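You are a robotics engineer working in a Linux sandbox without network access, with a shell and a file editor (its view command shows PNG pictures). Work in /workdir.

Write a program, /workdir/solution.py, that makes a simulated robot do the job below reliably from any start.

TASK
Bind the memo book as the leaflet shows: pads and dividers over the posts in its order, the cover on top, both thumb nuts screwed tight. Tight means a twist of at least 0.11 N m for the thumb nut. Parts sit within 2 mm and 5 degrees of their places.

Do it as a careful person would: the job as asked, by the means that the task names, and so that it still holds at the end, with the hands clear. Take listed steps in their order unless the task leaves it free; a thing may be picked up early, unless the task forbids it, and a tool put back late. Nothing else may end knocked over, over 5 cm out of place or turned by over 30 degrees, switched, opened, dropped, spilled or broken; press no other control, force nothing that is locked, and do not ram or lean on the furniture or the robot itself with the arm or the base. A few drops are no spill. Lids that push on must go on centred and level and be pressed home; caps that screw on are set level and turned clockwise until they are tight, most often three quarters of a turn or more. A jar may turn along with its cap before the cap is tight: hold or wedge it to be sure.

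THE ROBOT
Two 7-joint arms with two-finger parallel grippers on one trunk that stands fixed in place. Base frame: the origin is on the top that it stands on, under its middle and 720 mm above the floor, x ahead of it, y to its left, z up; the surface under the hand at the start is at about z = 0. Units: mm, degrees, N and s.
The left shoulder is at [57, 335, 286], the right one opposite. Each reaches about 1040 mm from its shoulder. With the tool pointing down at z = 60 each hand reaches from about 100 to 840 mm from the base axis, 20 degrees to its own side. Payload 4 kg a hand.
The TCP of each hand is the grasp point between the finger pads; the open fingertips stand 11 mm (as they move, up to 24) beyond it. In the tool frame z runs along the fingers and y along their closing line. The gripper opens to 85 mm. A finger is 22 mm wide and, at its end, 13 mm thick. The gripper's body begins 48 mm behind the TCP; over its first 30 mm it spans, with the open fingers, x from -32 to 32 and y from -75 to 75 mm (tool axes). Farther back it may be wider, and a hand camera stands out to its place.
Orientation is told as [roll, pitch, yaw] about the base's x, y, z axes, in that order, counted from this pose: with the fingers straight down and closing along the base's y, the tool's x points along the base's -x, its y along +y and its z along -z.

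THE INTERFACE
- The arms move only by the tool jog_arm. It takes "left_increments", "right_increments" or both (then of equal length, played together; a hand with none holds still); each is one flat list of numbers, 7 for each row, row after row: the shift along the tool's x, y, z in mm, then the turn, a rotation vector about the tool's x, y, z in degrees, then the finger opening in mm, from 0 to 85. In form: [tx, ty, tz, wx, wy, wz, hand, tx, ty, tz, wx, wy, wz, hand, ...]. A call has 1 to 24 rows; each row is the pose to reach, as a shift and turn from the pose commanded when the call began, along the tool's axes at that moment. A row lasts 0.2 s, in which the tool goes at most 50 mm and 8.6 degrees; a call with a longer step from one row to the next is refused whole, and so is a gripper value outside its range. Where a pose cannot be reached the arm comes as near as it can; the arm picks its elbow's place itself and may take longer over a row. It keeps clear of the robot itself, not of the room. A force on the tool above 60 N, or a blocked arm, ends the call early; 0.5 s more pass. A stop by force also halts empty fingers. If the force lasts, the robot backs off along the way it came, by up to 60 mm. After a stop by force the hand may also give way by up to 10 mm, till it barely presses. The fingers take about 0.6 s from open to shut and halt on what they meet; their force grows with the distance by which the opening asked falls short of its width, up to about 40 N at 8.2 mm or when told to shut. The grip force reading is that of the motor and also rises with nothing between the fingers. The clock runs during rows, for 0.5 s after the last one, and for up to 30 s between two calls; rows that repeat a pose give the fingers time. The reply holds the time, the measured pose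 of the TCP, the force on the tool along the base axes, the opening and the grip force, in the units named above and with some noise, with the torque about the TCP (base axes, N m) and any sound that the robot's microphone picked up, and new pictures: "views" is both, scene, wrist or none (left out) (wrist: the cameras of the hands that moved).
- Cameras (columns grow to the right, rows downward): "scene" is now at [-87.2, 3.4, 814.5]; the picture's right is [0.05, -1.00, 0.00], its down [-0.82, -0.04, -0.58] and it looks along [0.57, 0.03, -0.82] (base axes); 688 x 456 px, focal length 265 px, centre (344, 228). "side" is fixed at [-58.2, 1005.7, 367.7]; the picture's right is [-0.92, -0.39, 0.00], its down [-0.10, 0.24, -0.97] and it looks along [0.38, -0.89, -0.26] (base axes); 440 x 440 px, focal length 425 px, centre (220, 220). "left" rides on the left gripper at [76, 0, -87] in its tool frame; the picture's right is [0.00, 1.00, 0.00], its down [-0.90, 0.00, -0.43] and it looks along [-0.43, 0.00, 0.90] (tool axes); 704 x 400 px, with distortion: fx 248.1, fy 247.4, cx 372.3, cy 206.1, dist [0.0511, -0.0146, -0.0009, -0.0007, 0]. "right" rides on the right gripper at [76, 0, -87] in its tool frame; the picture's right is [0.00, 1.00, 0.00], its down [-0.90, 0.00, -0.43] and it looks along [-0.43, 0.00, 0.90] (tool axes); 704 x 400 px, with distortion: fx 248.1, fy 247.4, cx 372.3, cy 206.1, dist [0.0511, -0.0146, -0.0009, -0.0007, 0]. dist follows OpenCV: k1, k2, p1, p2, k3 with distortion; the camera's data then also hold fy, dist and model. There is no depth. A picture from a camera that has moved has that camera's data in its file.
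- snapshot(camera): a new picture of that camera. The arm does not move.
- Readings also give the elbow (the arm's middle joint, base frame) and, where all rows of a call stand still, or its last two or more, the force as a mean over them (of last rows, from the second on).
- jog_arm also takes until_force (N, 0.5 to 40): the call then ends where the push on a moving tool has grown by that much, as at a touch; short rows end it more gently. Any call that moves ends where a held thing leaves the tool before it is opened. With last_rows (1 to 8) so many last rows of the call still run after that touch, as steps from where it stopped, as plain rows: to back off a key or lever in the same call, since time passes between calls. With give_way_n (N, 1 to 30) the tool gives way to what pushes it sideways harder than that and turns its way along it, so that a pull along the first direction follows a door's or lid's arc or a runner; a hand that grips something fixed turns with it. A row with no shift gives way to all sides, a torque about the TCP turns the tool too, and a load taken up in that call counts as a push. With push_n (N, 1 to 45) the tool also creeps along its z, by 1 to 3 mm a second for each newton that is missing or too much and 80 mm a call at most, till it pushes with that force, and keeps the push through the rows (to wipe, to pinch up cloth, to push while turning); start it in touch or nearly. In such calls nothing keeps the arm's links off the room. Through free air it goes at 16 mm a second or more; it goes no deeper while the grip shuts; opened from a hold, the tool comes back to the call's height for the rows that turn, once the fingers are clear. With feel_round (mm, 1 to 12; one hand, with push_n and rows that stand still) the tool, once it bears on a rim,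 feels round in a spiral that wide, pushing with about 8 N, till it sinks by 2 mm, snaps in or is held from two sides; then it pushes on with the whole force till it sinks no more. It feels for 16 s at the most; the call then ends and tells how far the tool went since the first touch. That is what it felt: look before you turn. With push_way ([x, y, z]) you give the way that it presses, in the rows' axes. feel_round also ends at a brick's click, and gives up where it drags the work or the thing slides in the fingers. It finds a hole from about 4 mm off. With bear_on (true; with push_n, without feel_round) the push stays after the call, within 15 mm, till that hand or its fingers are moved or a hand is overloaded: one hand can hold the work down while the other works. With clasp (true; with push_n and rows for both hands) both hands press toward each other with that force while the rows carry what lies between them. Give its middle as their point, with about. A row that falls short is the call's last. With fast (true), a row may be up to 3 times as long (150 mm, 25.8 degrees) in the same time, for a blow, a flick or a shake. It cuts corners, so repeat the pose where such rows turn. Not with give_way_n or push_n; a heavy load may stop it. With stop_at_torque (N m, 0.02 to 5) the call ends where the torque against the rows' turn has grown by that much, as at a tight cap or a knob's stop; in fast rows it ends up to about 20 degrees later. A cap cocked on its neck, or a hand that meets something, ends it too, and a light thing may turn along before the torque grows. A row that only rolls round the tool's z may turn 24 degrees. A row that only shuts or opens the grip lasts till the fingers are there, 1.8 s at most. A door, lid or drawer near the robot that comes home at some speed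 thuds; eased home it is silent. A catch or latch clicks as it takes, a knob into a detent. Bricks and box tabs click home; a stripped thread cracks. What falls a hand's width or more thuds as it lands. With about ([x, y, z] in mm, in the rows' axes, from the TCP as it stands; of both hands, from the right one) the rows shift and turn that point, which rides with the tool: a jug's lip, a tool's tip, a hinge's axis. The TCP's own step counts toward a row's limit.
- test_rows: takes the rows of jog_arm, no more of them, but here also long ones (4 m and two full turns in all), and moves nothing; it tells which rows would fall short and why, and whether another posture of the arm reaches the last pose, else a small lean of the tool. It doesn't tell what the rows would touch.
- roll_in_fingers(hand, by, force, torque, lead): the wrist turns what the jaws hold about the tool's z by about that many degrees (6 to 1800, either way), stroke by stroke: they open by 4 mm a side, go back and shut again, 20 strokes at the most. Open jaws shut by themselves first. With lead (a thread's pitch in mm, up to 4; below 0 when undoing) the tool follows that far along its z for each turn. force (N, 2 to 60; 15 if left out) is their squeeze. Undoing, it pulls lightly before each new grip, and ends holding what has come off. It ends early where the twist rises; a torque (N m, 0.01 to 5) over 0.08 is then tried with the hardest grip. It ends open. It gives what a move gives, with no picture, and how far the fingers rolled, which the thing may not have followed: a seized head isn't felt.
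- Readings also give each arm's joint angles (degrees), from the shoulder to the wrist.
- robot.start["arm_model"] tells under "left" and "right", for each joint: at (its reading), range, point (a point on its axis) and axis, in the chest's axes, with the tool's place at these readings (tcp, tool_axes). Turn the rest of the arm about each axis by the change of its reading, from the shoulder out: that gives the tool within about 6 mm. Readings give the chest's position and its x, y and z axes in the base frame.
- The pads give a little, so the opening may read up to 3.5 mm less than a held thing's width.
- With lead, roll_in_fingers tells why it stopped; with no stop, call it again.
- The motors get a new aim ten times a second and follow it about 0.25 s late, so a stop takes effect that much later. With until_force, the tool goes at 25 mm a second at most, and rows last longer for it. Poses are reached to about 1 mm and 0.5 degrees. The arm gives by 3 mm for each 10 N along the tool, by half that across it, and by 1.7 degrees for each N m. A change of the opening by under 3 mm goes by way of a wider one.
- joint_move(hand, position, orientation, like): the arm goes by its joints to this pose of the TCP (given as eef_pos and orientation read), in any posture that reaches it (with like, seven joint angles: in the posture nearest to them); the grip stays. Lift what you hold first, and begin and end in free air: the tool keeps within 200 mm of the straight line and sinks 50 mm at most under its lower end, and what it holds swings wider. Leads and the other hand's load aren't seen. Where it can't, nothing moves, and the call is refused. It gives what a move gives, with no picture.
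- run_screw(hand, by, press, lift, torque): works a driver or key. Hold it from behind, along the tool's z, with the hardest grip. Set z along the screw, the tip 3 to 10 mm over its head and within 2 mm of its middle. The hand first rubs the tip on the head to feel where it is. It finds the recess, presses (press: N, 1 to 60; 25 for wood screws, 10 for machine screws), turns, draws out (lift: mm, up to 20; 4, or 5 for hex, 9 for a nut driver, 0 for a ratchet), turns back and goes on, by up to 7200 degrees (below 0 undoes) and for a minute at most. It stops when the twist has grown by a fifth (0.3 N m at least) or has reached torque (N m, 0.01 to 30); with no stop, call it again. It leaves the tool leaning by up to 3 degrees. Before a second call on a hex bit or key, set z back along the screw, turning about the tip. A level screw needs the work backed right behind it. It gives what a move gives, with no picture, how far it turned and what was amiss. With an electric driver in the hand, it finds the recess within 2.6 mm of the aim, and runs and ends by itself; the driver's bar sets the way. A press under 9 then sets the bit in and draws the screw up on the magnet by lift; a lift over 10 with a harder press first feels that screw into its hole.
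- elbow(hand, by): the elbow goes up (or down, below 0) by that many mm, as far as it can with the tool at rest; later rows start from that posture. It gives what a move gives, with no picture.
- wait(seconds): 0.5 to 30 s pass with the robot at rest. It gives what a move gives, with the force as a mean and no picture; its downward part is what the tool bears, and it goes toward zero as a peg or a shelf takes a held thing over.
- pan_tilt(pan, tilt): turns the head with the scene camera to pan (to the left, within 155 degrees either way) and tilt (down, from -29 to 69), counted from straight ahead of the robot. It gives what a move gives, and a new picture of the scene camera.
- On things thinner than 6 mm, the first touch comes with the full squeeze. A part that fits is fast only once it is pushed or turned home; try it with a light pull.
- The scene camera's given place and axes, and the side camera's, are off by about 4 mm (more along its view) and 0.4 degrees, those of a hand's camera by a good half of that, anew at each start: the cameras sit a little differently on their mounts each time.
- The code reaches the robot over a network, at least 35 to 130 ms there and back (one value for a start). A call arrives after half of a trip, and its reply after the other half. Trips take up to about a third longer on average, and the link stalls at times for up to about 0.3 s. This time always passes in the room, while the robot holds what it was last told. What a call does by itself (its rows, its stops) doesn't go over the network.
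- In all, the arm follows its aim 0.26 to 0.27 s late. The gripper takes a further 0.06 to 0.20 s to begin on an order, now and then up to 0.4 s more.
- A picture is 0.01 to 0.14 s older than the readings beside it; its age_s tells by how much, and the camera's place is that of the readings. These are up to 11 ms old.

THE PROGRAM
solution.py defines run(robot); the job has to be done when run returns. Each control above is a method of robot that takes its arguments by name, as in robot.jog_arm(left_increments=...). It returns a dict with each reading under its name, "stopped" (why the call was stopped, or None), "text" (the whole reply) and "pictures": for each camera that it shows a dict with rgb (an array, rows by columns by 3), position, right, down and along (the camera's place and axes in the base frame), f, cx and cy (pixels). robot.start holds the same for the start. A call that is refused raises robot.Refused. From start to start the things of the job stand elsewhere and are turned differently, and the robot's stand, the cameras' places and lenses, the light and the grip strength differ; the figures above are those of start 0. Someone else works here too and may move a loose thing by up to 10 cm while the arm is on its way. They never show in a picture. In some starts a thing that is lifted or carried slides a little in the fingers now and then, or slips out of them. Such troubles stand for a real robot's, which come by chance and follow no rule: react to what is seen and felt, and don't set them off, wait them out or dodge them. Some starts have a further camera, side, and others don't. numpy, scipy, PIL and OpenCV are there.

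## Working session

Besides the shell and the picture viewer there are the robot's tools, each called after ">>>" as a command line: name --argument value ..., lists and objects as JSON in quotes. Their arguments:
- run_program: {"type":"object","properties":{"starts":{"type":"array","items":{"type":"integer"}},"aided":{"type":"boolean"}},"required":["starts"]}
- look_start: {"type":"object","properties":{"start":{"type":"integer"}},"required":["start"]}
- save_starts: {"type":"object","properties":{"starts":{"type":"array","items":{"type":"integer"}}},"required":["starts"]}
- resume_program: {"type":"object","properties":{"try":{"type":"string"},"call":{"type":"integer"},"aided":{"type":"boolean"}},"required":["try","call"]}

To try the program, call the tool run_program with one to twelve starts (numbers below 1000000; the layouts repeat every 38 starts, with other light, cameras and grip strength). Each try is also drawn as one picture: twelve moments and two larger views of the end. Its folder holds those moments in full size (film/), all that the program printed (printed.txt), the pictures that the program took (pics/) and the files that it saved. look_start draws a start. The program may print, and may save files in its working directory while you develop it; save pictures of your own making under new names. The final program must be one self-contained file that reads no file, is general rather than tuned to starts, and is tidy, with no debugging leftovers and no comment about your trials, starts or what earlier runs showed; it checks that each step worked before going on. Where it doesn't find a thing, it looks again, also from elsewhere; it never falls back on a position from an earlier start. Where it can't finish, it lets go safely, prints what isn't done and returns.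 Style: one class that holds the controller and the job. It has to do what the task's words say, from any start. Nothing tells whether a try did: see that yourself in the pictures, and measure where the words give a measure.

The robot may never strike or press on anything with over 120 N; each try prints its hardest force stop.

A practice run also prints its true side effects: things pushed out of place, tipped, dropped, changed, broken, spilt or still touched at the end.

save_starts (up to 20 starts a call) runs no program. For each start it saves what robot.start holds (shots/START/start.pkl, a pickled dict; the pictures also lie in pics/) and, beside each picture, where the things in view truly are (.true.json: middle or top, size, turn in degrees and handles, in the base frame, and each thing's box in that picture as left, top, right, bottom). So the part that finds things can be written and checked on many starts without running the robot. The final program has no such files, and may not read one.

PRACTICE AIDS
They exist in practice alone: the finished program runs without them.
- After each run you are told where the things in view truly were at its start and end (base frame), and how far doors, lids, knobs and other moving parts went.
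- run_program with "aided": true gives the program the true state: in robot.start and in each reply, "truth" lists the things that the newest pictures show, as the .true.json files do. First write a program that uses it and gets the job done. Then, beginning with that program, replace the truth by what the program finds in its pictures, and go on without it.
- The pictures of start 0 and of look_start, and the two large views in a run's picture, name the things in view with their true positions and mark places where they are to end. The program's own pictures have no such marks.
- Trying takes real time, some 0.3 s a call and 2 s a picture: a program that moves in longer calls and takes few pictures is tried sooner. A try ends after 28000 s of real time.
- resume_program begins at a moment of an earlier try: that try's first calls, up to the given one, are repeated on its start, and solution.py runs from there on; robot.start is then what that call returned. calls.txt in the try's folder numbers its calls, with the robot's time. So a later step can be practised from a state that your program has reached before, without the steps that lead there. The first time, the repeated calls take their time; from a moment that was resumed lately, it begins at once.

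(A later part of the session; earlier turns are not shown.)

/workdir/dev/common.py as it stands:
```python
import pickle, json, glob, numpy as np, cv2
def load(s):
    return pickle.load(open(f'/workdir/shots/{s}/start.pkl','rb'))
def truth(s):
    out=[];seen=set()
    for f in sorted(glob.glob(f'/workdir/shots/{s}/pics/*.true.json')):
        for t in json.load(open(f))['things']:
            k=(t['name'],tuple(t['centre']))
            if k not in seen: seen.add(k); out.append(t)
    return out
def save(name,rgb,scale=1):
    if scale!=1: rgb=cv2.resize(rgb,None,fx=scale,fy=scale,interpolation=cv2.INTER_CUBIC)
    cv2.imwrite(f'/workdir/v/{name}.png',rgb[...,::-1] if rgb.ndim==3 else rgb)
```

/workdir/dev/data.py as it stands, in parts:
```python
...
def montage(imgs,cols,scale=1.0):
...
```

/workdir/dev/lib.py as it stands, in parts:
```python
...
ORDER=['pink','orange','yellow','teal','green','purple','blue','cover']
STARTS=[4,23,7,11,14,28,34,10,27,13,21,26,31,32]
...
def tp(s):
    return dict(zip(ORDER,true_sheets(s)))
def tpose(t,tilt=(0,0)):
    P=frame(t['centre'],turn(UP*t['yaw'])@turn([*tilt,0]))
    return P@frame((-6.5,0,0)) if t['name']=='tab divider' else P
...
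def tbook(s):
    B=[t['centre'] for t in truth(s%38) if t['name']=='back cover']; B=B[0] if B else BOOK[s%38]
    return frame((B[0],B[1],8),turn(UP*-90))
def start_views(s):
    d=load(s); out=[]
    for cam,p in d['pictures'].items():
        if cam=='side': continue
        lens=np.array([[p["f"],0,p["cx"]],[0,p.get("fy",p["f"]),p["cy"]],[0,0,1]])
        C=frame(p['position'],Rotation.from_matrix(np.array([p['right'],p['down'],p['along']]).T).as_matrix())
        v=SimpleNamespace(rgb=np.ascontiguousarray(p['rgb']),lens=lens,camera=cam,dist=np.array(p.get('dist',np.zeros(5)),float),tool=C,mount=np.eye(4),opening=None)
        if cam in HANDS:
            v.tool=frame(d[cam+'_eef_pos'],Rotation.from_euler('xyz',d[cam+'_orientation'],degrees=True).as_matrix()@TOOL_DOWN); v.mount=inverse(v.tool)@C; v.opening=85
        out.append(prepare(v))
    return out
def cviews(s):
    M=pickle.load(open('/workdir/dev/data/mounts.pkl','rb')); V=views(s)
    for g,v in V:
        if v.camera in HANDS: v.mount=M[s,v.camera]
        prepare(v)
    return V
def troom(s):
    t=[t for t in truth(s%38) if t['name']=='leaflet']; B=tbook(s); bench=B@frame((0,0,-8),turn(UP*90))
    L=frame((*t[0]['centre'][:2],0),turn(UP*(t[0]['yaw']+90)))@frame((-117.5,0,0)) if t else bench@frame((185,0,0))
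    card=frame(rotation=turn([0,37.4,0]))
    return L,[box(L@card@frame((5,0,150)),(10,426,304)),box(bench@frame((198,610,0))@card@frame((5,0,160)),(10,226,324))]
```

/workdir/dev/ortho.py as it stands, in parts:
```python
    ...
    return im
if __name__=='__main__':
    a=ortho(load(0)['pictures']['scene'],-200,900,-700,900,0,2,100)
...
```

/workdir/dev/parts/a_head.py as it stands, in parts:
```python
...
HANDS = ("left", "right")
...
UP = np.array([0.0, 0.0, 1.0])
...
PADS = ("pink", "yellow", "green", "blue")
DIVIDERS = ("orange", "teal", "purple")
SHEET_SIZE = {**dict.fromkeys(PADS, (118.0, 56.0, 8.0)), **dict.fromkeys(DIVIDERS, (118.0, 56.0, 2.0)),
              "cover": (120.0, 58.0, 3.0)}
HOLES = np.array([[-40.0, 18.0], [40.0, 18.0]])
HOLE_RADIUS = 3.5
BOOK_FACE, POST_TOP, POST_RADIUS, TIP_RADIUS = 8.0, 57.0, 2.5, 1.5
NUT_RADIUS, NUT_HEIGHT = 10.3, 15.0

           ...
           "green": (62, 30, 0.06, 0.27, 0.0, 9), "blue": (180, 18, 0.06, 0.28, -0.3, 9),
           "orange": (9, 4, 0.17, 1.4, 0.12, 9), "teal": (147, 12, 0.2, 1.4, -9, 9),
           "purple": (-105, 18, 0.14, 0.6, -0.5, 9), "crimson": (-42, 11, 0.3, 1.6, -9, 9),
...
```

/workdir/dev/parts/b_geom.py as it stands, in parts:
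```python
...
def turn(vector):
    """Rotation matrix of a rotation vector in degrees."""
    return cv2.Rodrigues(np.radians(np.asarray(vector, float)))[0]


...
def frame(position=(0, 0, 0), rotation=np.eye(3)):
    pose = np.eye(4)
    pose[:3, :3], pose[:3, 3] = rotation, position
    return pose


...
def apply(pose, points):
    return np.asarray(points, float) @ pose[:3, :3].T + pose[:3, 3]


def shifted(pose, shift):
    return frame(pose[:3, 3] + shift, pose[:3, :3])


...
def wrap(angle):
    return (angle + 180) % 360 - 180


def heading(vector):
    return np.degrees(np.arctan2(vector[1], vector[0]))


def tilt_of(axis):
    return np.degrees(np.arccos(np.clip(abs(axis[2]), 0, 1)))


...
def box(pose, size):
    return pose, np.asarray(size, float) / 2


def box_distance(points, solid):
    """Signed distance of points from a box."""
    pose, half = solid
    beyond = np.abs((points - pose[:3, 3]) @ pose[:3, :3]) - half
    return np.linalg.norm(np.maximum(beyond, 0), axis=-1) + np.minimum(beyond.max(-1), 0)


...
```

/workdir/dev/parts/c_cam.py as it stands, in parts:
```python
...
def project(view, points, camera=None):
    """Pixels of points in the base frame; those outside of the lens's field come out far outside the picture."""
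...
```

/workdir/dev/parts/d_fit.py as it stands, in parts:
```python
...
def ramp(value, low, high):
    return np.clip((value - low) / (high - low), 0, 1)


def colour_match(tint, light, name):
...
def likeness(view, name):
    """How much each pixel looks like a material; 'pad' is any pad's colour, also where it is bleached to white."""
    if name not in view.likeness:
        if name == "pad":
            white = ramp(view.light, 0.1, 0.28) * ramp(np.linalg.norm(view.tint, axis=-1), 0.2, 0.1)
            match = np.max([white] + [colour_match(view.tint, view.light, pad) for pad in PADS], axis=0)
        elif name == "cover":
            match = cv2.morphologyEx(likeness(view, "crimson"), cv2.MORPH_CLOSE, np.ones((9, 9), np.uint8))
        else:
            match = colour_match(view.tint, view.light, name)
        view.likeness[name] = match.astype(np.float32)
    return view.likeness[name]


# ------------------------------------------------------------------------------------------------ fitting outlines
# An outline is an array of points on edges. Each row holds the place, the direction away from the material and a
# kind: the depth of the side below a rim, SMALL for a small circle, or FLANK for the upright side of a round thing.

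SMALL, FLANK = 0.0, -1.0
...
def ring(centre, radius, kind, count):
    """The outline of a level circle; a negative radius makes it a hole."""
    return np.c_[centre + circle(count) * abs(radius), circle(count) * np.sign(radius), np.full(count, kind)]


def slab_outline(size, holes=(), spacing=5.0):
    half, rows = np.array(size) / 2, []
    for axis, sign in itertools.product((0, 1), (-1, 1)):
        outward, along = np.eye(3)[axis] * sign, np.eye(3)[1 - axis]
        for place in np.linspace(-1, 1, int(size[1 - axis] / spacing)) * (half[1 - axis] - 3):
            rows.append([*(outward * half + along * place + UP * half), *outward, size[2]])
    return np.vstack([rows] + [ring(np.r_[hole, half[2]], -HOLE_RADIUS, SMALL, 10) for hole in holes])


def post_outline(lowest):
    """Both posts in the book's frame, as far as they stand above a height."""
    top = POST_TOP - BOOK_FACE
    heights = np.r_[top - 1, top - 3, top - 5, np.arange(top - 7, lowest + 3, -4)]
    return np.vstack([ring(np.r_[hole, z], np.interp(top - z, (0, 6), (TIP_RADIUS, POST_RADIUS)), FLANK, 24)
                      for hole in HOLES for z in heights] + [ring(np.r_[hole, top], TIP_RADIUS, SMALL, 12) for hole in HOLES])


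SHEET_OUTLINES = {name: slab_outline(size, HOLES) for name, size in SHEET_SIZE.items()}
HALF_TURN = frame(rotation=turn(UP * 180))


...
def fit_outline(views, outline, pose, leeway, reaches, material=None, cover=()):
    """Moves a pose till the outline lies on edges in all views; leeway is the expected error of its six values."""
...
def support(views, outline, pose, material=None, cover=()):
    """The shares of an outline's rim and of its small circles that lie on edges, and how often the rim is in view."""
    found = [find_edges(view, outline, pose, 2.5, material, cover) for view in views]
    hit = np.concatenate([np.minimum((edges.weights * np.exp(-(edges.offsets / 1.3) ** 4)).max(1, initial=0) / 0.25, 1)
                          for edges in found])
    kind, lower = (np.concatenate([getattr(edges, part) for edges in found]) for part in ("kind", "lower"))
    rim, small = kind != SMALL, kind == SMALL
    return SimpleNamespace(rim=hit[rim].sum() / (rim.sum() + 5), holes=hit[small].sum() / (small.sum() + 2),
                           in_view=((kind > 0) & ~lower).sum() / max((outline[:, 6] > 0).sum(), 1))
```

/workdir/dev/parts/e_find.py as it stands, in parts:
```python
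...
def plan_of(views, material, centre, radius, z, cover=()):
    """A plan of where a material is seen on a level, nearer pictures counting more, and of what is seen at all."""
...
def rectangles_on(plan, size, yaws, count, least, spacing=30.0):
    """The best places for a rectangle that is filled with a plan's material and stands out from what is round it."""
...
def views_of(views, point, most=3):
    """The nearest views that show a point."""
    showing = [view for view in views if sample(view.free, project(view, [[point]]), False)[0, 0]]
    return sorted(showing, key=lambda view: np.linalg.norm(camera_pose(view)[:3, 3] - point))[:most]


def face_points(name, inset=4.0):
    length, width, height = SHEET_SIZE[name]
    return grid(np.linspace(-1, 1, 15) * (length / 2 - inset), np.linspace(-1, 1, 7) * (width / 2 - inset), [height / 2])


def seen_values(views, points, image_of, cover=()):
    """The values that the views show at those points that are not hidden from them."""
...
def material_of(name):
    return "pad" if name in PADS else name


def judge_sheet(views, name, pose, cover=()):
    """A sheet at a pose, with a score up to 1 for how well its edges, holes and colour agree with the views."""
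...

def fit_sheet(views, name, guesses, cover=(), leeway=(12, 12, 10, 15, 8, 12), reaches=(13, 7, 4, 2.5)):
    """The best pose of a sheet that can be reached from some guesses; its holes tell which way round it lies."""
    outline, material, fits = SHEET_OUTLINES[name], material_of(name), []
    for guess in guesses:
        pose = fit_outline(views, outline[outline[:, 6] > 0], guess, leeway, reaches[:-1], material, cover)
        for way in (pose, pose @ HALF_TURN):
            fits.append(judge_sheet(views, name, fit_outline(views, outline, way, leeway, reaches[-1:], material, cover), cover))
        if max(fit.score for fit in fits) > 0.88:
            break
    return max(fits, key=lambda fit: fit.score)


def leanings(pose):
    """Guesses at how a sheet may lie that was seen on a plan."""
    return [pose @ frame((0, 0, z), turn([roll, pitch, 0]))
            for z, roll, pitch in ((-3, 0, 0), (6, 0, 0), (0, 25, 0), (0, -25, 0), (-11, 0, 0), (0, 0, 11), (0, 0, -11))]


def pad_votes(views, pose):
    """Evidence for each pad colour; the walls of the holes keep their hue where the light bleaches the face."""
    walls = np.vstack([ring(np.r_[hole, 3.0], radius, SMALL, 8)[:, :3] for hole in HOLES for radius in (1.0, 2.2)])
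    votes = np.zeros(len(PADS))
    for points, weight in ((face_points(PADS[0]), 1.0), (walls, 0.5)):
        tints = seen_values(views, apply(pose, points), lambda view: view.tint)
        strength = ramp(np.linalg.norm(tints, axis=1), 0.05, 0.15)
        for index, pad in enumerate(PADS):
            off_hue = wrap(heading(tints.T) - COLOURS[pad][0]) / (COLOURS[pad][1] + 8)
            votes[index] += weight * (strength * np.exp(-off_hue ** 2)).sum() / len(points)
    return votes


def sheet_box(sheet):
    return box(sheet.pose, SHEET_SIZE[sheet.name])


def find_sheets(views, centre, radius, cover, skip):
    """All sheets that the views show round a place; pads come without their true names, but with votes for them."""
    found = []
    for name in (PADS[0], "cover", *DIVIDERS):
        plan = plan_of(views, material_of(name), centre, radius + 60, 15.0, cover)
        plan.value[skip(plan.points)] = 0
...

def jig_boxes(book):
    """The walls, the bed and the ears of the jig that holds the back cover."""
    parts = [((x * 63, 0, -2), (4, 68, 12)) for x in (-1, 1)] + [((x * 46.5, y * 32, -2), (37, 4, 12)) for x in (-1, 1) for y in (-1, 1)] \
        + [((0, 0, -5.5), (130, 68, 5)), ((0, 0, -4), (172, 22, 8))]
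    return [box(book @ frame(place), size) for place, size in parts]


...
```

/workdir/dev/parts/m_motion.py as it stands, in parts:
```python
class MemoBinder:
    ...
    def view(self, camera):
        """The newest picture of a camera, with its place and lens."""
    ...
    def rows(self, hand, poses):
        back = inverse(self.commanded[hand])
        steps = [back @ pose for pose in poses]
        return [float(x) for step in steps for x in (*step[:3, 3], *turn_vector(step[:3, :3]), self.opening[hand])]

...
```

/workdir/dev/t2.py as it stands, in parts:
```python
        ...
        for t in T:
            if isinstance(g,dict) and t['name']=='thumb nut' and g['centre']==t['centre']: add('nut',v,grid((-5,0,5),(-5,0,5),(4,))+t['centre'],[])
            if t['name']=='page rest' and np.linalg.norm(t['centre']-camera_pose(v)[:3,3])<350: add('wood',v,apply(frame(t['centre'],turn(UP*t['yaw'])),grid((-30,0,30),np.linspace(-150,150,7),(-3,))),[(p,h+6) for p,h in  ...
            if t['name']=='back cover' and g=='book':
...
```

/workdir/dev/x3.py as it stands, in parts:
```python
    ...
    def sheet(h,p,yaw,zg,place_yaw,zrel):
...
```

View /workdir/v/a.png

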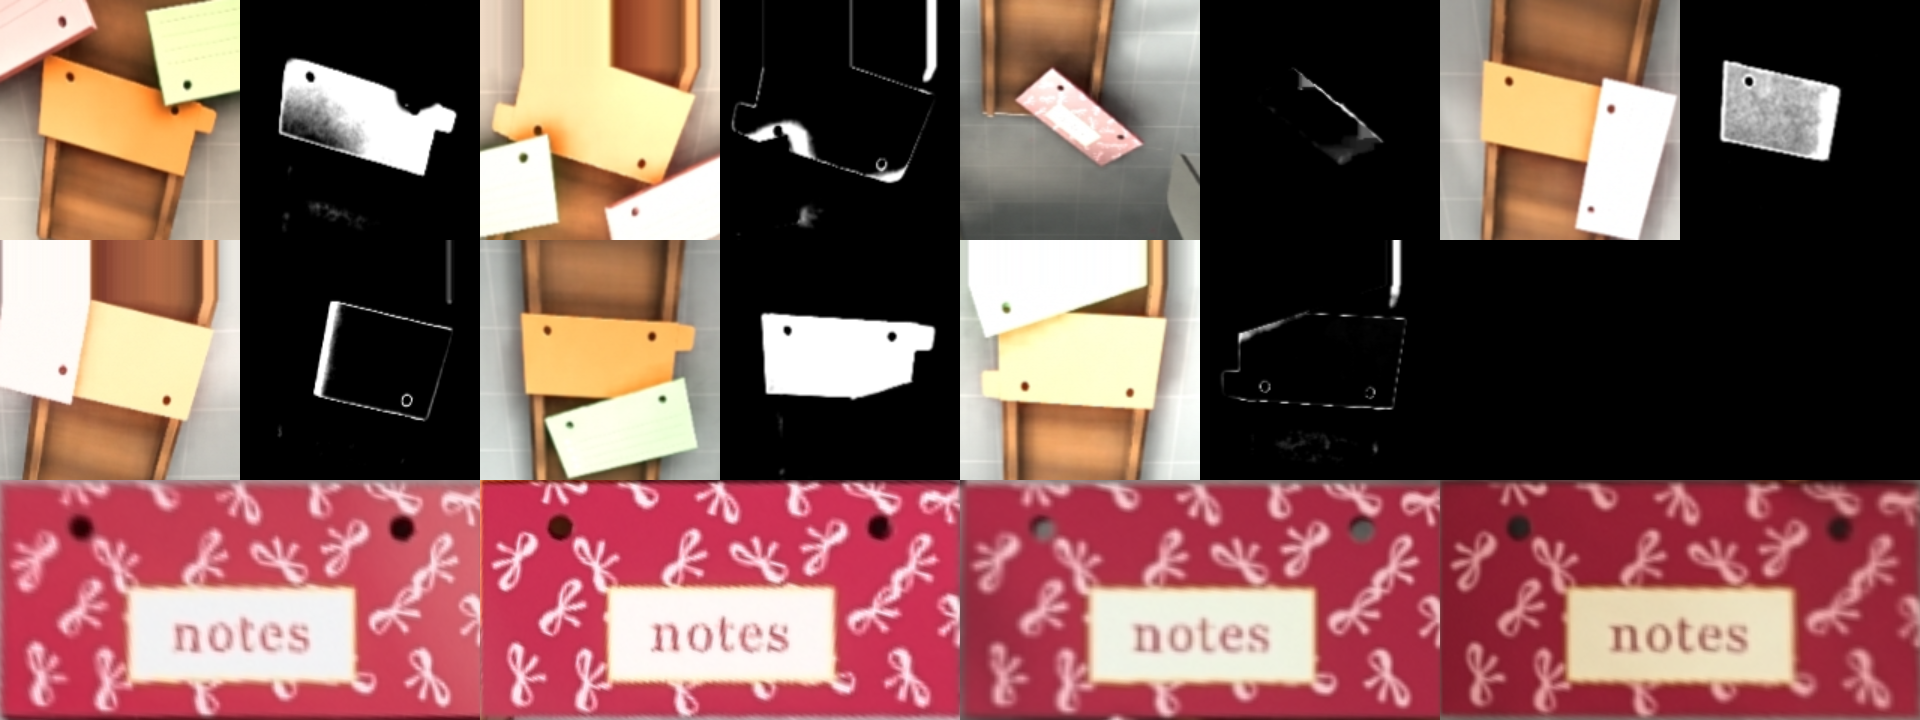

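```bash
cd /workdir/dev; python - <<'E'
s=open('parts/a_head.py').read()
s=s.replace('"orange": (9, 4, 0.17, 1.4, 0.12, 9)','"orange": (13, 8, 0.15, 1.4, 0.12, 9)')
s=s.replace('"wood":','"cover": (-38, 14, 0.15, 1.6, -9, 9), "wood":')
s=s.replace('HOLES =','TAB_PLACE = {"orange": 18.0, "teal": 0.0, "purple": -18.0}\nHOLES =')
s=s.replace("NUT_RADIUS, NUT_HEIGHT","REST_SIZE, NUT_BOARD_SIZE = (330.0, 120.0, 6.0), (110.0, 40.0, 8.0)\nNUT_RADIUS, NUT_HEIGHT")
open('parts/a_head.py','w').write(s)
s=open('parts/d_fit.py').read()
s=s.replace('''        elif name == "cover":
            match = cv2.morphologyEx(likeness(view, "crimson"), cv2.MORPH_CLOSE, np.ones((9, 9), np.uint8))
        else:
            match = colour_match(view.tint, view.light, name)
        view.likeness[name] = match.astype(np.float32)
''','''        else:
            match = colour_match(view.tint, view.light, name)
        pattern = np.ones((9, 9) if name == "cover" else (1, 1), np.uint8)
        view.likeness[name] = cv2.morphologyEx(match.astype(np.float32), cv2.MORPH_CLOSE, pattern)
''')
s=s.replace('''def slab_outline(size, holes=(), spacing=5.0):''','''def slab_outline(size, centre=(0, 0, 0), spacing=5.0):''')
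s=s.replace('''(half[1 - axis] - 3):
            rows.append([*(outward * half + along * place + UP * half), *outward, size[2]])
    return np.vstack([rows] + [ring(np.r_[hole, half[2]], -HOLE_RADIUS, SMALL, 10) for hole in holes])
''','''(half[1 - axis] - 3):
            rows.append([*(centre + outward * half + along * place + UP * half), *outward, size[2]])
    return np.array(rows)


def sheet_outline(name):
    """A sheet's rim and holes, with a divider's tab or the cover's label."""
    length, _, height = SHEET_SIZE[name]
    rim, marks = slab_outline(SHEET_SIZE[name]), []
    if name in DIVIDERS:
        tab = slab_outline((13, 18, height), (length / 2 + 6.5, TAB_PLACE[name], 0), 3.5)
        rim = np.vstack([rim[(rim[:, 3] < 0.5) | (np.abs(rim[:, 1] - TAB_PLACE[name]) > 10)], tab[tab[:, 3] > -0.5]])
    if name == "cover":
        marks = [slab_outline((57, 24, SMALL), (0, -8.5, height / 2))]
    return np.vstack([rim, *marks] + [ring(np.r_[hole, height / 2], -HOLE_RADIUS, SMALL, 10) for hole in HOLES])
''')
s=s.replace("{name: slab_outline(size, HOLES) for name, size in SHEET_SIZE.items()}","{name: sheet_outline(name) for name in SHEET_SIZE}")
s=s.replace("SMALL for a small circle,","SMALL for a hole or a print,").replace("its small circles that","its holes that")
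open('parts/d_fit.py','w').write(s)

s=open('parts/e_find.py').read()
a=s.index('def fit_sheet'); b=s.index('def jig_boxes')
s=s[:a]+'''def fit_sheet(views, name, guesses, cover=(), leeway=(12, 12, 10, 15, 8, 12), reaches=(13, 7, 4, 2.5)):
    """The best pose of a sheet that can be reached from some guesses; its holes tell which way round it lies."""
    plain, material, fits = slab_outline(SHEET_SIZE[name]), material_of(name), []
    for guess in guesses:
        pose = fit_outline(views, plain, guess, leeway, reaches[:-1], material, cover)
        for way in (pose, pose @ HALF_TURN):
            way = fit_outline(views, SHEET_OUTLINES[name], way, leeway, reaches[-1:], material, cover)
            fits.append(judge_sheet(views, name, way, cover))
        if max(fit.score for fit in fits) > 0.87:
            break
    return max(fits, key=lambda fit: fit.score)


def leanings(pose, name):
    """Guesses at how a sheet may lie that was seen on a plan."""
    if name in DIVIDERS:
        ways = ((0, 4, 0, 0), (-14, 4, 0, 0), (14, 4, 0, 0), (0, -14, 0, 0), (0, -3, 20, 0), (0, -3, -20, 0))
    else:
        ways = ((0, -3, 0, 0), (0, 6, 0, 0), (0, 0, 25, 0), (0, 0, -25, 0), (0, -11, 0, 0), (0, 0, 0, 11), (0, 0, 0, -11))
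    return [pose @ frame((x, 0, z), turn([roll, pitch, 0])) for x, z, roll, pitch in ways]


def colour_votes(views, sheet, cover=()):
    """Evidence for each name; the walls of a pad's holes keep their hue where the light bleaches its face."""
    walls = np.vstack([ring(np.r_[hole, 1.0], radius, SMALL, 8)[:, :3] for hole in HOLES for radius in (1.0, 2.2)])
    votes = np.zeros(len(SHEET_SIZE))
    for points, weight in ((face_points(sheet.name), 1.0), (walls, 0.5)):
        tints = seen_values(views, apply(sheet.pose, points), lambda view: view.tint, cover)
        strength = ramp(np.linalg.norm(tints, axis=1), 0.05, 0.15)
        for index, (hue, spread) in enumerate(SHEET_HUES[name] for name in SHEET_SIZE):
            votes[index] += weight * (strength * np.exp(-(wrap(heading(tints.T) - hue) / spread) ** 2)).sum() / len(points)
    return votes


def sheet_box(sheet):
    return box(sheet.pose, SHEET_SIZE[sheet.name])


def same_place(first, second):
    along = abs(first[:3, 0] @ second[:3, 0])
    return np.linalg.norm((first - second)[:2, 3]) < 22 and along > 0.93


def find_sheets(views, names, known, centre, radius, cover, skip):
    """Sightings of sheets round a place, each with its fits as the materials that it might be of and colour votes."""
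    sightings = []
    for name in {material_of(name): name for name in sorted(names, key=lambda name: name in DIVIDERS)}.values():
        material = material_of(name)
        plan = plan_of(views, material, centre, radius + 60, 15.0, cover)
        plan.value[skip(plan.points)] = 0
        guesses = [[sheet.pose] for sheet in known if material_of(sheet.name) == material]
        guesses += [leanings(guess.pose, name) for guess in rectangles_on(
            plan, SHEET_SIZE[name], np.arange(0, 180, 6), 8 if name in PADS else 3, 0.05 if name in DIVIDERS else 0.15)]
        tops = [max(seen.fits.values(), key=lambda fit: fit.score) for seen in sightings if name in DIVIDERS]
        for poses in guesses:
            place, near = poses[0][:3, 3], views_of(views, poses[0][:3, 3])
            sure = [seen.fits[material] for seen in sightings if material in seen.fits and seen.fits[material].score > 0.84]
            if not near or np.linalg.norm((place - centre)[:2]) > radius * 1.42 \\
                    or any(box_distance(place * [1, 1, 0] + UP * fit.pose[2, 3], sheet_box(fit)) < 3 for fit in sure):
                continue
            above = [*cover, *(sheet_box(top) for top in tops if top.name not in DIVIDERS and top.score > 0.6
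                               and not (same_place(top.pose, poses[0]) and material == "orange"))]
            fit = fit_sheet(near, name, poses, above)
            if fit.score < 0.4 or not -8 < fit.pose[2, 3] < 45 or skip(fit.pose[:3, 3]):
                continue
            seen = next((seen for seen in sightings if any(same_place(other.pose, fit.pose) and (
                {material, kind} <= {"pad", "orange"} or {material, kind} <= {"pad", "cover"} or kind == material)
                for kind, other in seen.fits.items())), None)
            if seen is None:
                sightings.append(SimpleNamespace(fits={material: fit}, votes=colour_votes(near, fit, above)))
            elif material not in seen.fits or fit.score > seen.fits[material].score:
                seen.fits[material] = fit
    return sightings


def name_sheets(sightings, names):
    """Gives each name to the sighting that suits it best, all at once."""
    gain = np.zeros((len(sightings), len(names)))
    for (row, seen), (column, name) in itertools.product(enumerate(sightings), enumerate(names)):
        if material_of(name) in seen.fits:
            share = seen.votes[list(SHEET_SIZE).index(name)] / (seen.votes.max() + 0.15)
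            gain[row, column] = seen.fits[material_of(name)].score * (0.4 + 0.6 * share)
    sheets = {}
    for row, column in zip(*linear_sum_assignment(-gain)):
        if gain[row, column] > 0.3:
            fit = sightings[row].fits[material_of(names[column])]
            sheets[names[column]] = SimpleNamespace(**{**vars(fit), "name": names[column], "votes": sightings[row].votes})
    return sheets


def find_slabs(views, size, centre, radius, count, cover):
    """Poses of level wooden boards of a size, with how well each fits."""
    plan, outline, found = plan_of(views, "wood", centre, radius, size[2], cover), slab_outline(size, spacing=7.0), []
    for guess in rectangles_on(plan, size, np.arange(0, 180, 3), count, 0.2, size[1]):
        near, pose = views_of(views, guess.pose[:3, 3], 4), shifted(guess.pose, -UP * size[2] / 2)
        if near:
            fits = [fit_outline(near, outline, pose @ frame((x, 0, 0)), (15, 10, 0, 0, 0, 5), (14, 7, 4, 2.5), "wood", cover)
                    for x in (0, -size[0] / 14, size[0] / 14)]
            found.append(max(((support(near, outline, fit, "wood", cover).rim, fit) for fit in fits), key=lambda fit: fit[0]))
    return found


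NUT_OUTLINE = np.vstack([ring(UP * NUT_HEIGHT / 2, NUT_RADIUS, NUT_HEIGHT, 28)]
                        + [ring(UP * z, NUT_RADIUS, FLANK, 24) for z in (-5, -1.7, 1.7, 5)])


def find_nuts(views, centre, radius, cover, skip):
    """Thumb nuts round a place; a nut's frame lies in its middle, with z along its thread."""
    plan, nuts = plan_of(views, "brass", centre, radius, 10.0, cover), []
    plan.value[skip(plan.points)] = 0
    for guess in rectangles_on(plan, (20, 20), [0], 5, 0.12, 22):
        near, fits = views_of(views, guess.pose[:3, 3]), []
        starts = [(frame((*guess.pose[:2, 3], NUT_HEIGHT / 2)), (8, 8, 1, 0, 0, 0))] + [
            (frame((*guess.pose[:2, 3], NUT_RADIUS), turn(UP * yaw) @ turn([0, 90, 0])), (1, 8, 8, 20, 0, 0)) for yaw in range(0, 360, 45)]
        for pose, leeway in starts if near else []:
            pose = fit_outline(near, NUT_OUTLINE, pose, leeway, (10, 5, 2.5), "brass", cover)
            fits.append(SimpleNamespace(pose=pose, upright=not fits, score=support(near, NUT_OUTLINE, pose, "brass", cover).rim))
        if fits:
            nuts.append(max(fits, key=lambda fit: fit.score + 0.05 * fit.upright))
            nuts[-1].fits=[round(f.score,2) for f in fits]; nuts[-1].fill=guess.fill
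    return sorted(nuts, key=lambda nut: -nut.score)


'''+s[b:]
open('parts/e_find.py','w').write(s)
s=open('parts/a_head.py').read()
s+='''SHEET_HUES = {"pink": (-31, 20), "yellow": (21, 10), "green": (66, 30), "blue": (180, 24), "orange": (7, 10),
              "teal": (147, 15), "purple": (-105, 25), "cover": (-38, 25)}
'''
open('parts/a_head.py','w').write(s)
E
cat > t8.py <<'E'
from lib import *
import time
def report(S,T):
    msg=[]
    for n in ORDER:
        if n not in S: msg.append(n+' MISSING'); continue
        f=S[n]; e=f.pose[:3,3]-tpose(T[n])[:3,3]; ye=wrap(heading(f.pose[:,0])-T[n]['yaw']); te=tilt_of(f.pose[:,2])-T[n]['tilt']
        bad=np.linalg.norm(e[:2])>5 or abs(e[2])>10 or abs(ye)>4 or abs(te)>8
        msg.append(f'{f.score:.2f}'+(f' {n} BAD{e.round(0)} {ye:.0f} {te:.0f} open{f.open_share:.1f}' if bad else ''))
    return ' | '.join(msg)
def skipper(B): return lambda p:(box_distance(p*[1,1,0],box(shifted(B,-UP*8),(128,66,10)))<0)|(np.abs(p[...,1]-B[1,3])>515)|(p[...,0]<B[0,3]-350)|(p[...,0]>B[0,3]+440)
if __name__=='__main__':
  for s in [int(a) for a in sys.argv[1:]] or STARTS:
    V=cviews(s); B=tbook(s); L,cover=troom(s); skip=skipper(B)
    W=[v for g,v in V if g in('survey','book')]; t0=time.time()
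    F=find_sheets(W,ORDER,[],B[:3,3],480,cover,skip); S=name_sheets(F,ORDER)
    print(s,len(F),f'{time.time()-t0:.1f}s',report(S,tp(s)))
    cov=cover+[sheet_box(x) for x in S.values()]; t0=time.time(); m=[]
    for nm,size,c,r,k in (('page rest',REST_SIZE,B[:3,3],480,3),('nut board',NUT_BOARD_SIZE,B[:3,3]+[110,0,0],130,2)):
        for sc,P in find_slabs(W,size,c,r,k,cov):
            ts=[t for t in truth(s) if t['name']==nm] or [dict(centre=B[:3,3]+[110,0,0],yaw=-90)]
            t=min(ts,key=lambda t:np.linalg.norm(P[:3,3]-t['centre']))
            m.append(f"{nm[0]}{sc:.2f}{(P[:2,3]-t['centre'][:2]).round().astype(int)}{wrap(2*(heading(P[:,0])-t['yaw']+90*(nm[0]=='p')))/2:.0f}")
    for n in find_nuts(W,B[:3,3],480,cov,skip):
        t=min([t for t in truth(s) if t['name']=='thumb nut'],key=lambda t:np.linalg.norm(n.pose[:3,3]-t['centre']))
        m.append(f"N{n.score:.2f}/{n.fill:.2f}{'' if n.upright else 'L'}{(n.pose[:2,3]-t['centre'][:2]).round().astype(int)}")
    print('    ',f'{time.time()-t0:.1f}s',' '.join(m))
E
python t8.py
```

```text
4 8 5.0s 0.87 | 0.97 | 0.95 | 0.95 | 0.89 | 0.96 | 0.87 | 0.89
     4.6s p0.77[0 0]0 p0.71[1 0]-0 p0.53[131  -6]1 n0.76[0 0]-0 n0.46[ 1 29]-0 N0.71/0.86[-1  2] N0.60/0.83[1 0] N0.24/0.14L[  98 -200] N0.21/0.13L[  47 -215]
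23 10 4.4s 0.91 | 0.95 | 0.89 | 0.91 | 0.89 | 0.93 | 0.91 | 0.88
     4.9s p0.91[1 0]-0 p0.62[102 -20]-0 p0.78[-4  0]-0 n0.79[1 0]-0 n0.45[  1 -27]0 N0.62/0.49[ 0 -1] N0.54/0.53L[-178 -231] N0.53/0.57[-1  0] N0.43/0.17L[-219 -265] N0.43/0.24[-204 -237]
7 8 5.6s 0.89 | 0.87 | 0.89 | 0.90 | 0.91 | 0.97 | 0.92 | 0.88
     4.4s p0.77[-1  0]-0 p0.80[-1 -1]0 p0.05[109  -6]-33 n0.74[2 1]0 n0.47[ 2 27]1 N0.60/0.77[0 1] N0.57/0.39[ 0 -1]
11 9 5.7s 0.91 | 0.90 | 0.85 | 0.89 | 0.83 | 0.96 | 0.65 | 0.90
     4.9s p0.85[-1  1]0 p0.60[ 2 -1]-0 p0.48[149 -10]0 n0.66[1 0]0 n0.37[  1 -24]0 N0.61/0.89[1 1] N0.47/0.55[-3  0] N0.35/0.20L[139 -60]
14 8 6.1s 0.83 | 0.81 | 0.90 | 0.93 | 0.91 | 0.83 | 0.83 | 0.93
     4.7s p0.76[29  5]-1 p0.65[0 0]0 p0.65[110  15]-0 n0.71[1 1]0 n0.44[ 2 27]0 N0.72/0.86[0 0] N0.68/0.80[0 1] N0.46/0.16[-210 -181] N0.19/0.14L[-26 155] N0.13/0.25[-148 -117]
28 8 5.4s 0.84 | 0.93 | 0.89 | 0.79 | 0.92 | 0.85 | 0.91 blue BAD[  9.  -7. -17.] 2 -2 open1.0 | 0.85
     4.5s p0.71[-1  2]-1 p0.68[0 0]0 p0.49[123   3]-1 n0.70[1 0]-0 n0.41[ 1 26]-0 N0.64/0.70[1 0] N0.59/0.81[-1  0] N0.36/0.27L[-131 -236] N0.33/0.19[ -33 -241] N0.24/0.20L[133 308]
34 9 4.9s 0.75 | 0.63 | 0.73 | 0.85 | 0.93 | 0.94 | 0.94 | 0.95
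     4.2s p0.71[ 1 -1]-0 p0.63[-437  -11]-75 p0.70[43 -7]0 n0.71[1 0]-0 n0.43[ 1 38]-0 N0.67/0.89[ 0 -2] N0.66/0.83[1 2] N0.44/0.48L[-248 -223] N0.43/0.26[-37 131] N0.31/0.20L[ -8 168]
10 9 6.2s 0.83 | 0.62 | 0.95 | 0.78 | 0.53 | 0.84 | 0.88 | 0.87
     5.5s p0.71[ -16 -667]-13 p0.62[0 0]-0 p0.41[131 -14]0 n0.90[1 0]0 n0.60[ 0 30]0 N0.70/0.91[-1 -1] N0.57/0.60[1 0] N0.44/0.14L[-36 -48] N0.25/0.21L[-181  284]
27 10 7.0s 0.64 | 0.71 | 0.68 | 0.72 | 0.72 | 0.92 | 0.94 | 0.78
     4.8s p0.61[-1  0]0 p0.57[2 0]-0 p0.45[98  0]-0 n0.78[1 0]0 n0.52[ 1 29]0 N0.65/0.82[-1  0] N0.64/0.23L[  51 -183] N0.62/0.88[0 0] N0.25/0.14L[  25 -117] N0.20/0.34L[ 113 -180]
13 9 6.2s 0.60 pink BAD[-0. -4. 21.] -1 7 open0.9 | 0.88 | 0.81 | 0.71 | 0.82 | 0.85 | 0.74 | 0.90
     4.5s p0.53[-3  1]-1 p0.71[-1  0]0 p0.43[109 -11]-1 n0.55[ 1 -1]0 n0.38[ 1 25]-0 N0.67/0.87[ 0 -1] N0.65/0.83[-1  1]
21 8 6.5s 0.91 | 0.95 | 0.95 | 0.79 | 0.75 | 0.83 | 0.86 | 0.69
     4.8s p0.85[-1  0]-0 p0.82[-1  0]0 p0.50[113  -6]0 n0.50[  0 -14]0 n0.32[ -6 -51]-4 N0.76/0.89[-1  2] N0.57/0.61[ 0 -1] N0.44/0.30L[  40 -240] N0.35/0.27L[  48 -165] N0.27/0.26L[  54 -211]
26 8 5.6s 0.87 | 0.77 | 0.94 | 0.94 | 0.83 | 0.94 | 0.93 | 0.84
     4.6s p0.65[-2 -1]-2 p0.72[-1  0]-0 p0.50[132  21]1 n0.73[1 0]-0 n0.41[ 1 29]-0 N0.78/0.84[-1 -1] N0.70/0.91[0 0] N0.39/0.16L[  90 -266]
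31 9 5.1s 0.89 | 0.93 | 0.96 | 0.95 | 0.86 | 0.97 | 0.87 | 0.95
     5.6s p0.77[0 0]0 p0.72[0 0]1 p0.53[111   0]2 n0.63[1 0]-0 n0.37[ 1 27]1 N0.79/0.68L[ 0 -1] N0.67/0.89[0 0] N0.57/0.19L[  47 -227] N0.28/0.32L[  19 -235] N0.27/0.21L[  -6 -238]
32 9 4.3s 0.93 | 0.95 | 0.92 | 0.94 | 0.91 | 0.95 | 0.88 | 0.92
     4.8s p0.81[0 0]0 p0.73[-105 -624]0 p0.38[125 -17]-0 n0.68[2 0]0 n0.37[ 2 27]1 N0.69/0.90[2 0] N0.65/0.79[-2  1] N0.25/0.17[247 427]
```

```bash
cd /workdir/dev; cat > t10.py <<'E'
from lib import *
from t8 import skipper
import time
E=[]
for s in [int(a) for a in sys.argv[1:]] or STARTS:
    V=cviews(s); B=tbook(s); L,cover=troom(s); skip=skipper(B); T=tp(s); m=[]; t0=time.time()
    for n,t in T.items():
        W=[v for g,v in V if isinstance(g,dict) and g['centre']==t['centre']]
        if not W: continue
        S=name_sheets(find_sheets(W,ORDER,[],np.array(t['centre'],float),130,cover,skip),ORDER)
        for k,f in S.items():
            e=f.pose[:3,3]-tpose(T[k])[:3,3]; ye=wrap(heading(f.pose[:,0])-T[k]['yaw']); te=tilt_of(f.pose[:,2])-T[k]['tilt']
            if k==n:
                E.append([*e,ye,te,f.score])
                if np.abs(e).max()>2 or abs(ye)>1.5 or abs(te)>2 or f.score<.8: m.append(f'{k}* {f.score:.2f} {e.round(1)} {ye:.0f} {te:.0f} o{f.open_share:.1f}')
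            elif np.abs(e).max()>9 or abs(ye)>5 or abs(te)>9: m.append(f'({k} {f.score:.2f} {e.round()} {ye:.0f} {te:.0f} o{f.open_share:.1f})')
        if n not in S: m.append(n+' MISSING')
    for t in truth(s):
        W=[v for g,v in V if isinstance(g,dict) and g['centre']==t['centre'] and g['name']=='thumb nut']
        if W:
            for n in find_nuts(W,np.array(t['centre'],float),60,cover,skip): m.append(f"N{n.score:.2f}/{n.fits[0]:.2f}/{max(n.fits[1:]):.2f}/f{n.fill:.1f}{(n.pose[:3,3]-t['centre']).round(1)}")
    print(s,f'{time.time()-t0:.0f}s',' '.join(m))
E=np.array(E); print(np.median(E,0).round(2),np.percentile(np.abs(E),90,axis=0).round(2))
E
python t10.py
```

```text
4 9s N0.74/0.74/0.44/f0.9[-0.5  0.1 -3.4] N0.69/0.69/0.41/f0.9[-0.3 -0.5 -3.5]
23 9s (blue 0.51 [-8. 20.  1.] -0 0 o0.6) N0.68/0.68/0.37/f0.6[-0.2  0.3 -2.7] N0.74/0.74/0.43/f0.9[ 0.4 -0.1 -3.4]
7 9s (pink 0.44 [19.  3.  0.] 2 -1 o0.8) N0.77/0.77/0.40/f0.9[ 1.2 -0.  -1.8] N0.69/0.69/0.53/f0.9[-54.8 -23.8  -1.7] N0.80/0.80/0.30/f0.8[56.1 23.7 -2.7] N0.73/0.73/0.40/f0.9[ 0.3  0.2 -2.5]
11 10s (cover 0.43 [ 47. -27.   4.] 68 13 o0.9) (orange 0.56 [  1. -22.  -4.] 180 2 o1.0) (teal 0.51 [ -3. -14.  -1.] 180 0 o0.5) (orange 0.76 [ -1. -22.  -0.] -180 1 o0.6) N0.71/0.71/0.39/f0.9[-0.2  0.  -3.5] N0.66/0.66/0.38/f0.9[-0.2 -0.5 -4. ] N0.17/0.10/0.17/f0.1[ 59.3 -41.3   2.1]
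14 10s (green 0.75 [ -9.   7. -10.] 1 4 o1.0) (pink 0.50 [-7.  7. -3.] -179 0 o0.9) N0.74/0.74/0.35/f0.9[ 0.6 -0.6 -2.8] N0.72/0.72/0.40/f0.9[ 0.5  0.7 -2.9]
28 11s (cover 0.43 [286. -22.  11.] 126 -8 o1.0) (teal 0.59 [-20.  25. -22.] -177 9 o0.9) (green 0.41 [23. 20. -7.] -94 25 o0.7) N0.68/0.68/0.39/f0.9[-0.1 -0.3 -4.2] N0.64/0.64/0.41/f0.9[-0.7 -0.2 -4.4]
34 7s (yellow 0.46 [105.  -3.   6.] 73 -5 o0.7) (teal 0.61 [  6.  -9. -14.] 0 11 o0.7) N0.67/0.67/0.33/f0.9[ 0.3 -0.2 -3. ] N0.57/0.57/0.51/f0.7[ 46.7 -56.2   0.5] N0.72/0.72/0.32/f0.8[-46.7  55.5  -3.4] N0.67/0.67/0.35/f0.9[-0.5 -0.2 -3.4]
10 8s (cover 0.86 [-129.   44.   15.] -47 9 o1.0) pink MISSING orange* 0.49 [-0.5 -0.3 -0.8] -0 1 o1.0 N0.71/0.71/0.35/f0.9[ 0.4 -0.1 -4.1] N0.22/0.22/0.25/f0.1[ 52.6 -61.3  -1. ] N0.20/0.08/0.20/f0.1[-39.1 -50.2   0.2] N0.53/0.53/0.32/f0.9[-0.1  0.2 -4.2]
27 9s (yellow 0.85 [-153.  510.   -9.] 45 -15 o1.0) (blue 0.54 [-3. -1. -2.] 180 -8 o1.0) N0.77/0.77/0.35/f0.9[-0.4 -0.1 -4.2] N0.70/0.70/0.42/f0.9[-0.5 -0.6 -4.1]
13 10s (purple 0.56 [ -9.  17. -19.] 2 13 o0.6) N0.77/0.77/0.50/f0.9[-0.2  0.9 -4.6] N0.67/0.67/0.46/f0.8[ 0.3 -0.7 -3. ]
21 12s (yellow 0.81 [-144.  627.   -1.] -1 -21 o1.0) orange MISSING green* 0.76 [ 0.3 -0.5  0.3] -0 -0 o1.0 (blue 0.57 [ 2. -2. -3.] 179 -8 o1.0) purple* 0.73 [ 0.5 -0.7  0.8] -0 1 o1.0 N0.69/0.69/0.40/f0.9[-0.5 -0.6 -2.8] N0.72/0.72/0.40/f0.9[-0.4 -0.  -2.7]
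26 12s (blue 0.53 [-16. -15.   2.] 180 -1 o0.8) (orange 0.48 [-3. 22.  1.] 0 1 o0.9) N0.53/0.53/0.43/f0.7[ 0.3 -0.4  0.9] N0.55/0.55/0.48/f0.7[-0.8 -0.2  0.3]
31 7s (cover 0.52 [199. 141.  -9.] -120 -5 o1.0) (pink 0.42 [-19.  -4. -20.] 180 -17 o0.8) N0.62/0.51/0.62/f0.7[-0.3  0.2 -0.4] N0.70/0.70/0.53/f0.9[-0.3 -0.2 -3. ]
32 6s (orange 0.57 [-26.  36.  -0.] -91 2 o0.4)
[ 0.19 -0.1   0.34 -0.12  0.4   0.94] [0.71 0.79 1.15 0.55 0.96 0.96]
```

```bash
cd /workdir/dev; cat > t9.py <<'E'
from lib import *
ims=[]
for s in (31,4,26,23):
    V=cviews(s)
    for g,v in V:
        if isinstance(g,dict) and g['name']=='thumb nut':
            c=tuple(map(float,project(v,[g['centre']])[0]))
            ims.append(cv2.resize(cv2.getRectSubPix(v.rgb,(56,56),c),None,fx=4,fy=4,interpolation=cv2.INTER_CUBIC))
L=pickle.load(open('/workdir/runs/006_start4/log.pkl','rb')); I=[]
for name,tag,k,r in L:
    for n,p in r['pictures'].items():
        if n in HANDS: i=p['rgb'][150:374,260:484].copy(); cv2.putText(i,tag,(5,20),0,.6,(255,255,0),2); I.append(i)
save('a',montage(ims+I[:8],8))
print([t for t in truth(31) if t['name']=='thumb nut'])
E
python t9.py
```

```text
[{'name': 'thumb nut', 'centre': [298.0, -226.0, 10.0], 'size': [21.0, 21.0, 15.0], 'yaw': 180.0, 'tilt': 90, 'foot_top_z': [-5.0, 25.0], 'box': [153, 66, 180, 89]}, {'name': 'thumb nut', 'centre': [201.0, -194.0, 8.0], 'size': [21.0, 21.0, 15.0], 'yaw': 120.0, 'tilt': 0, 'foot_top_z': [0.0, 15.0]}]
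```

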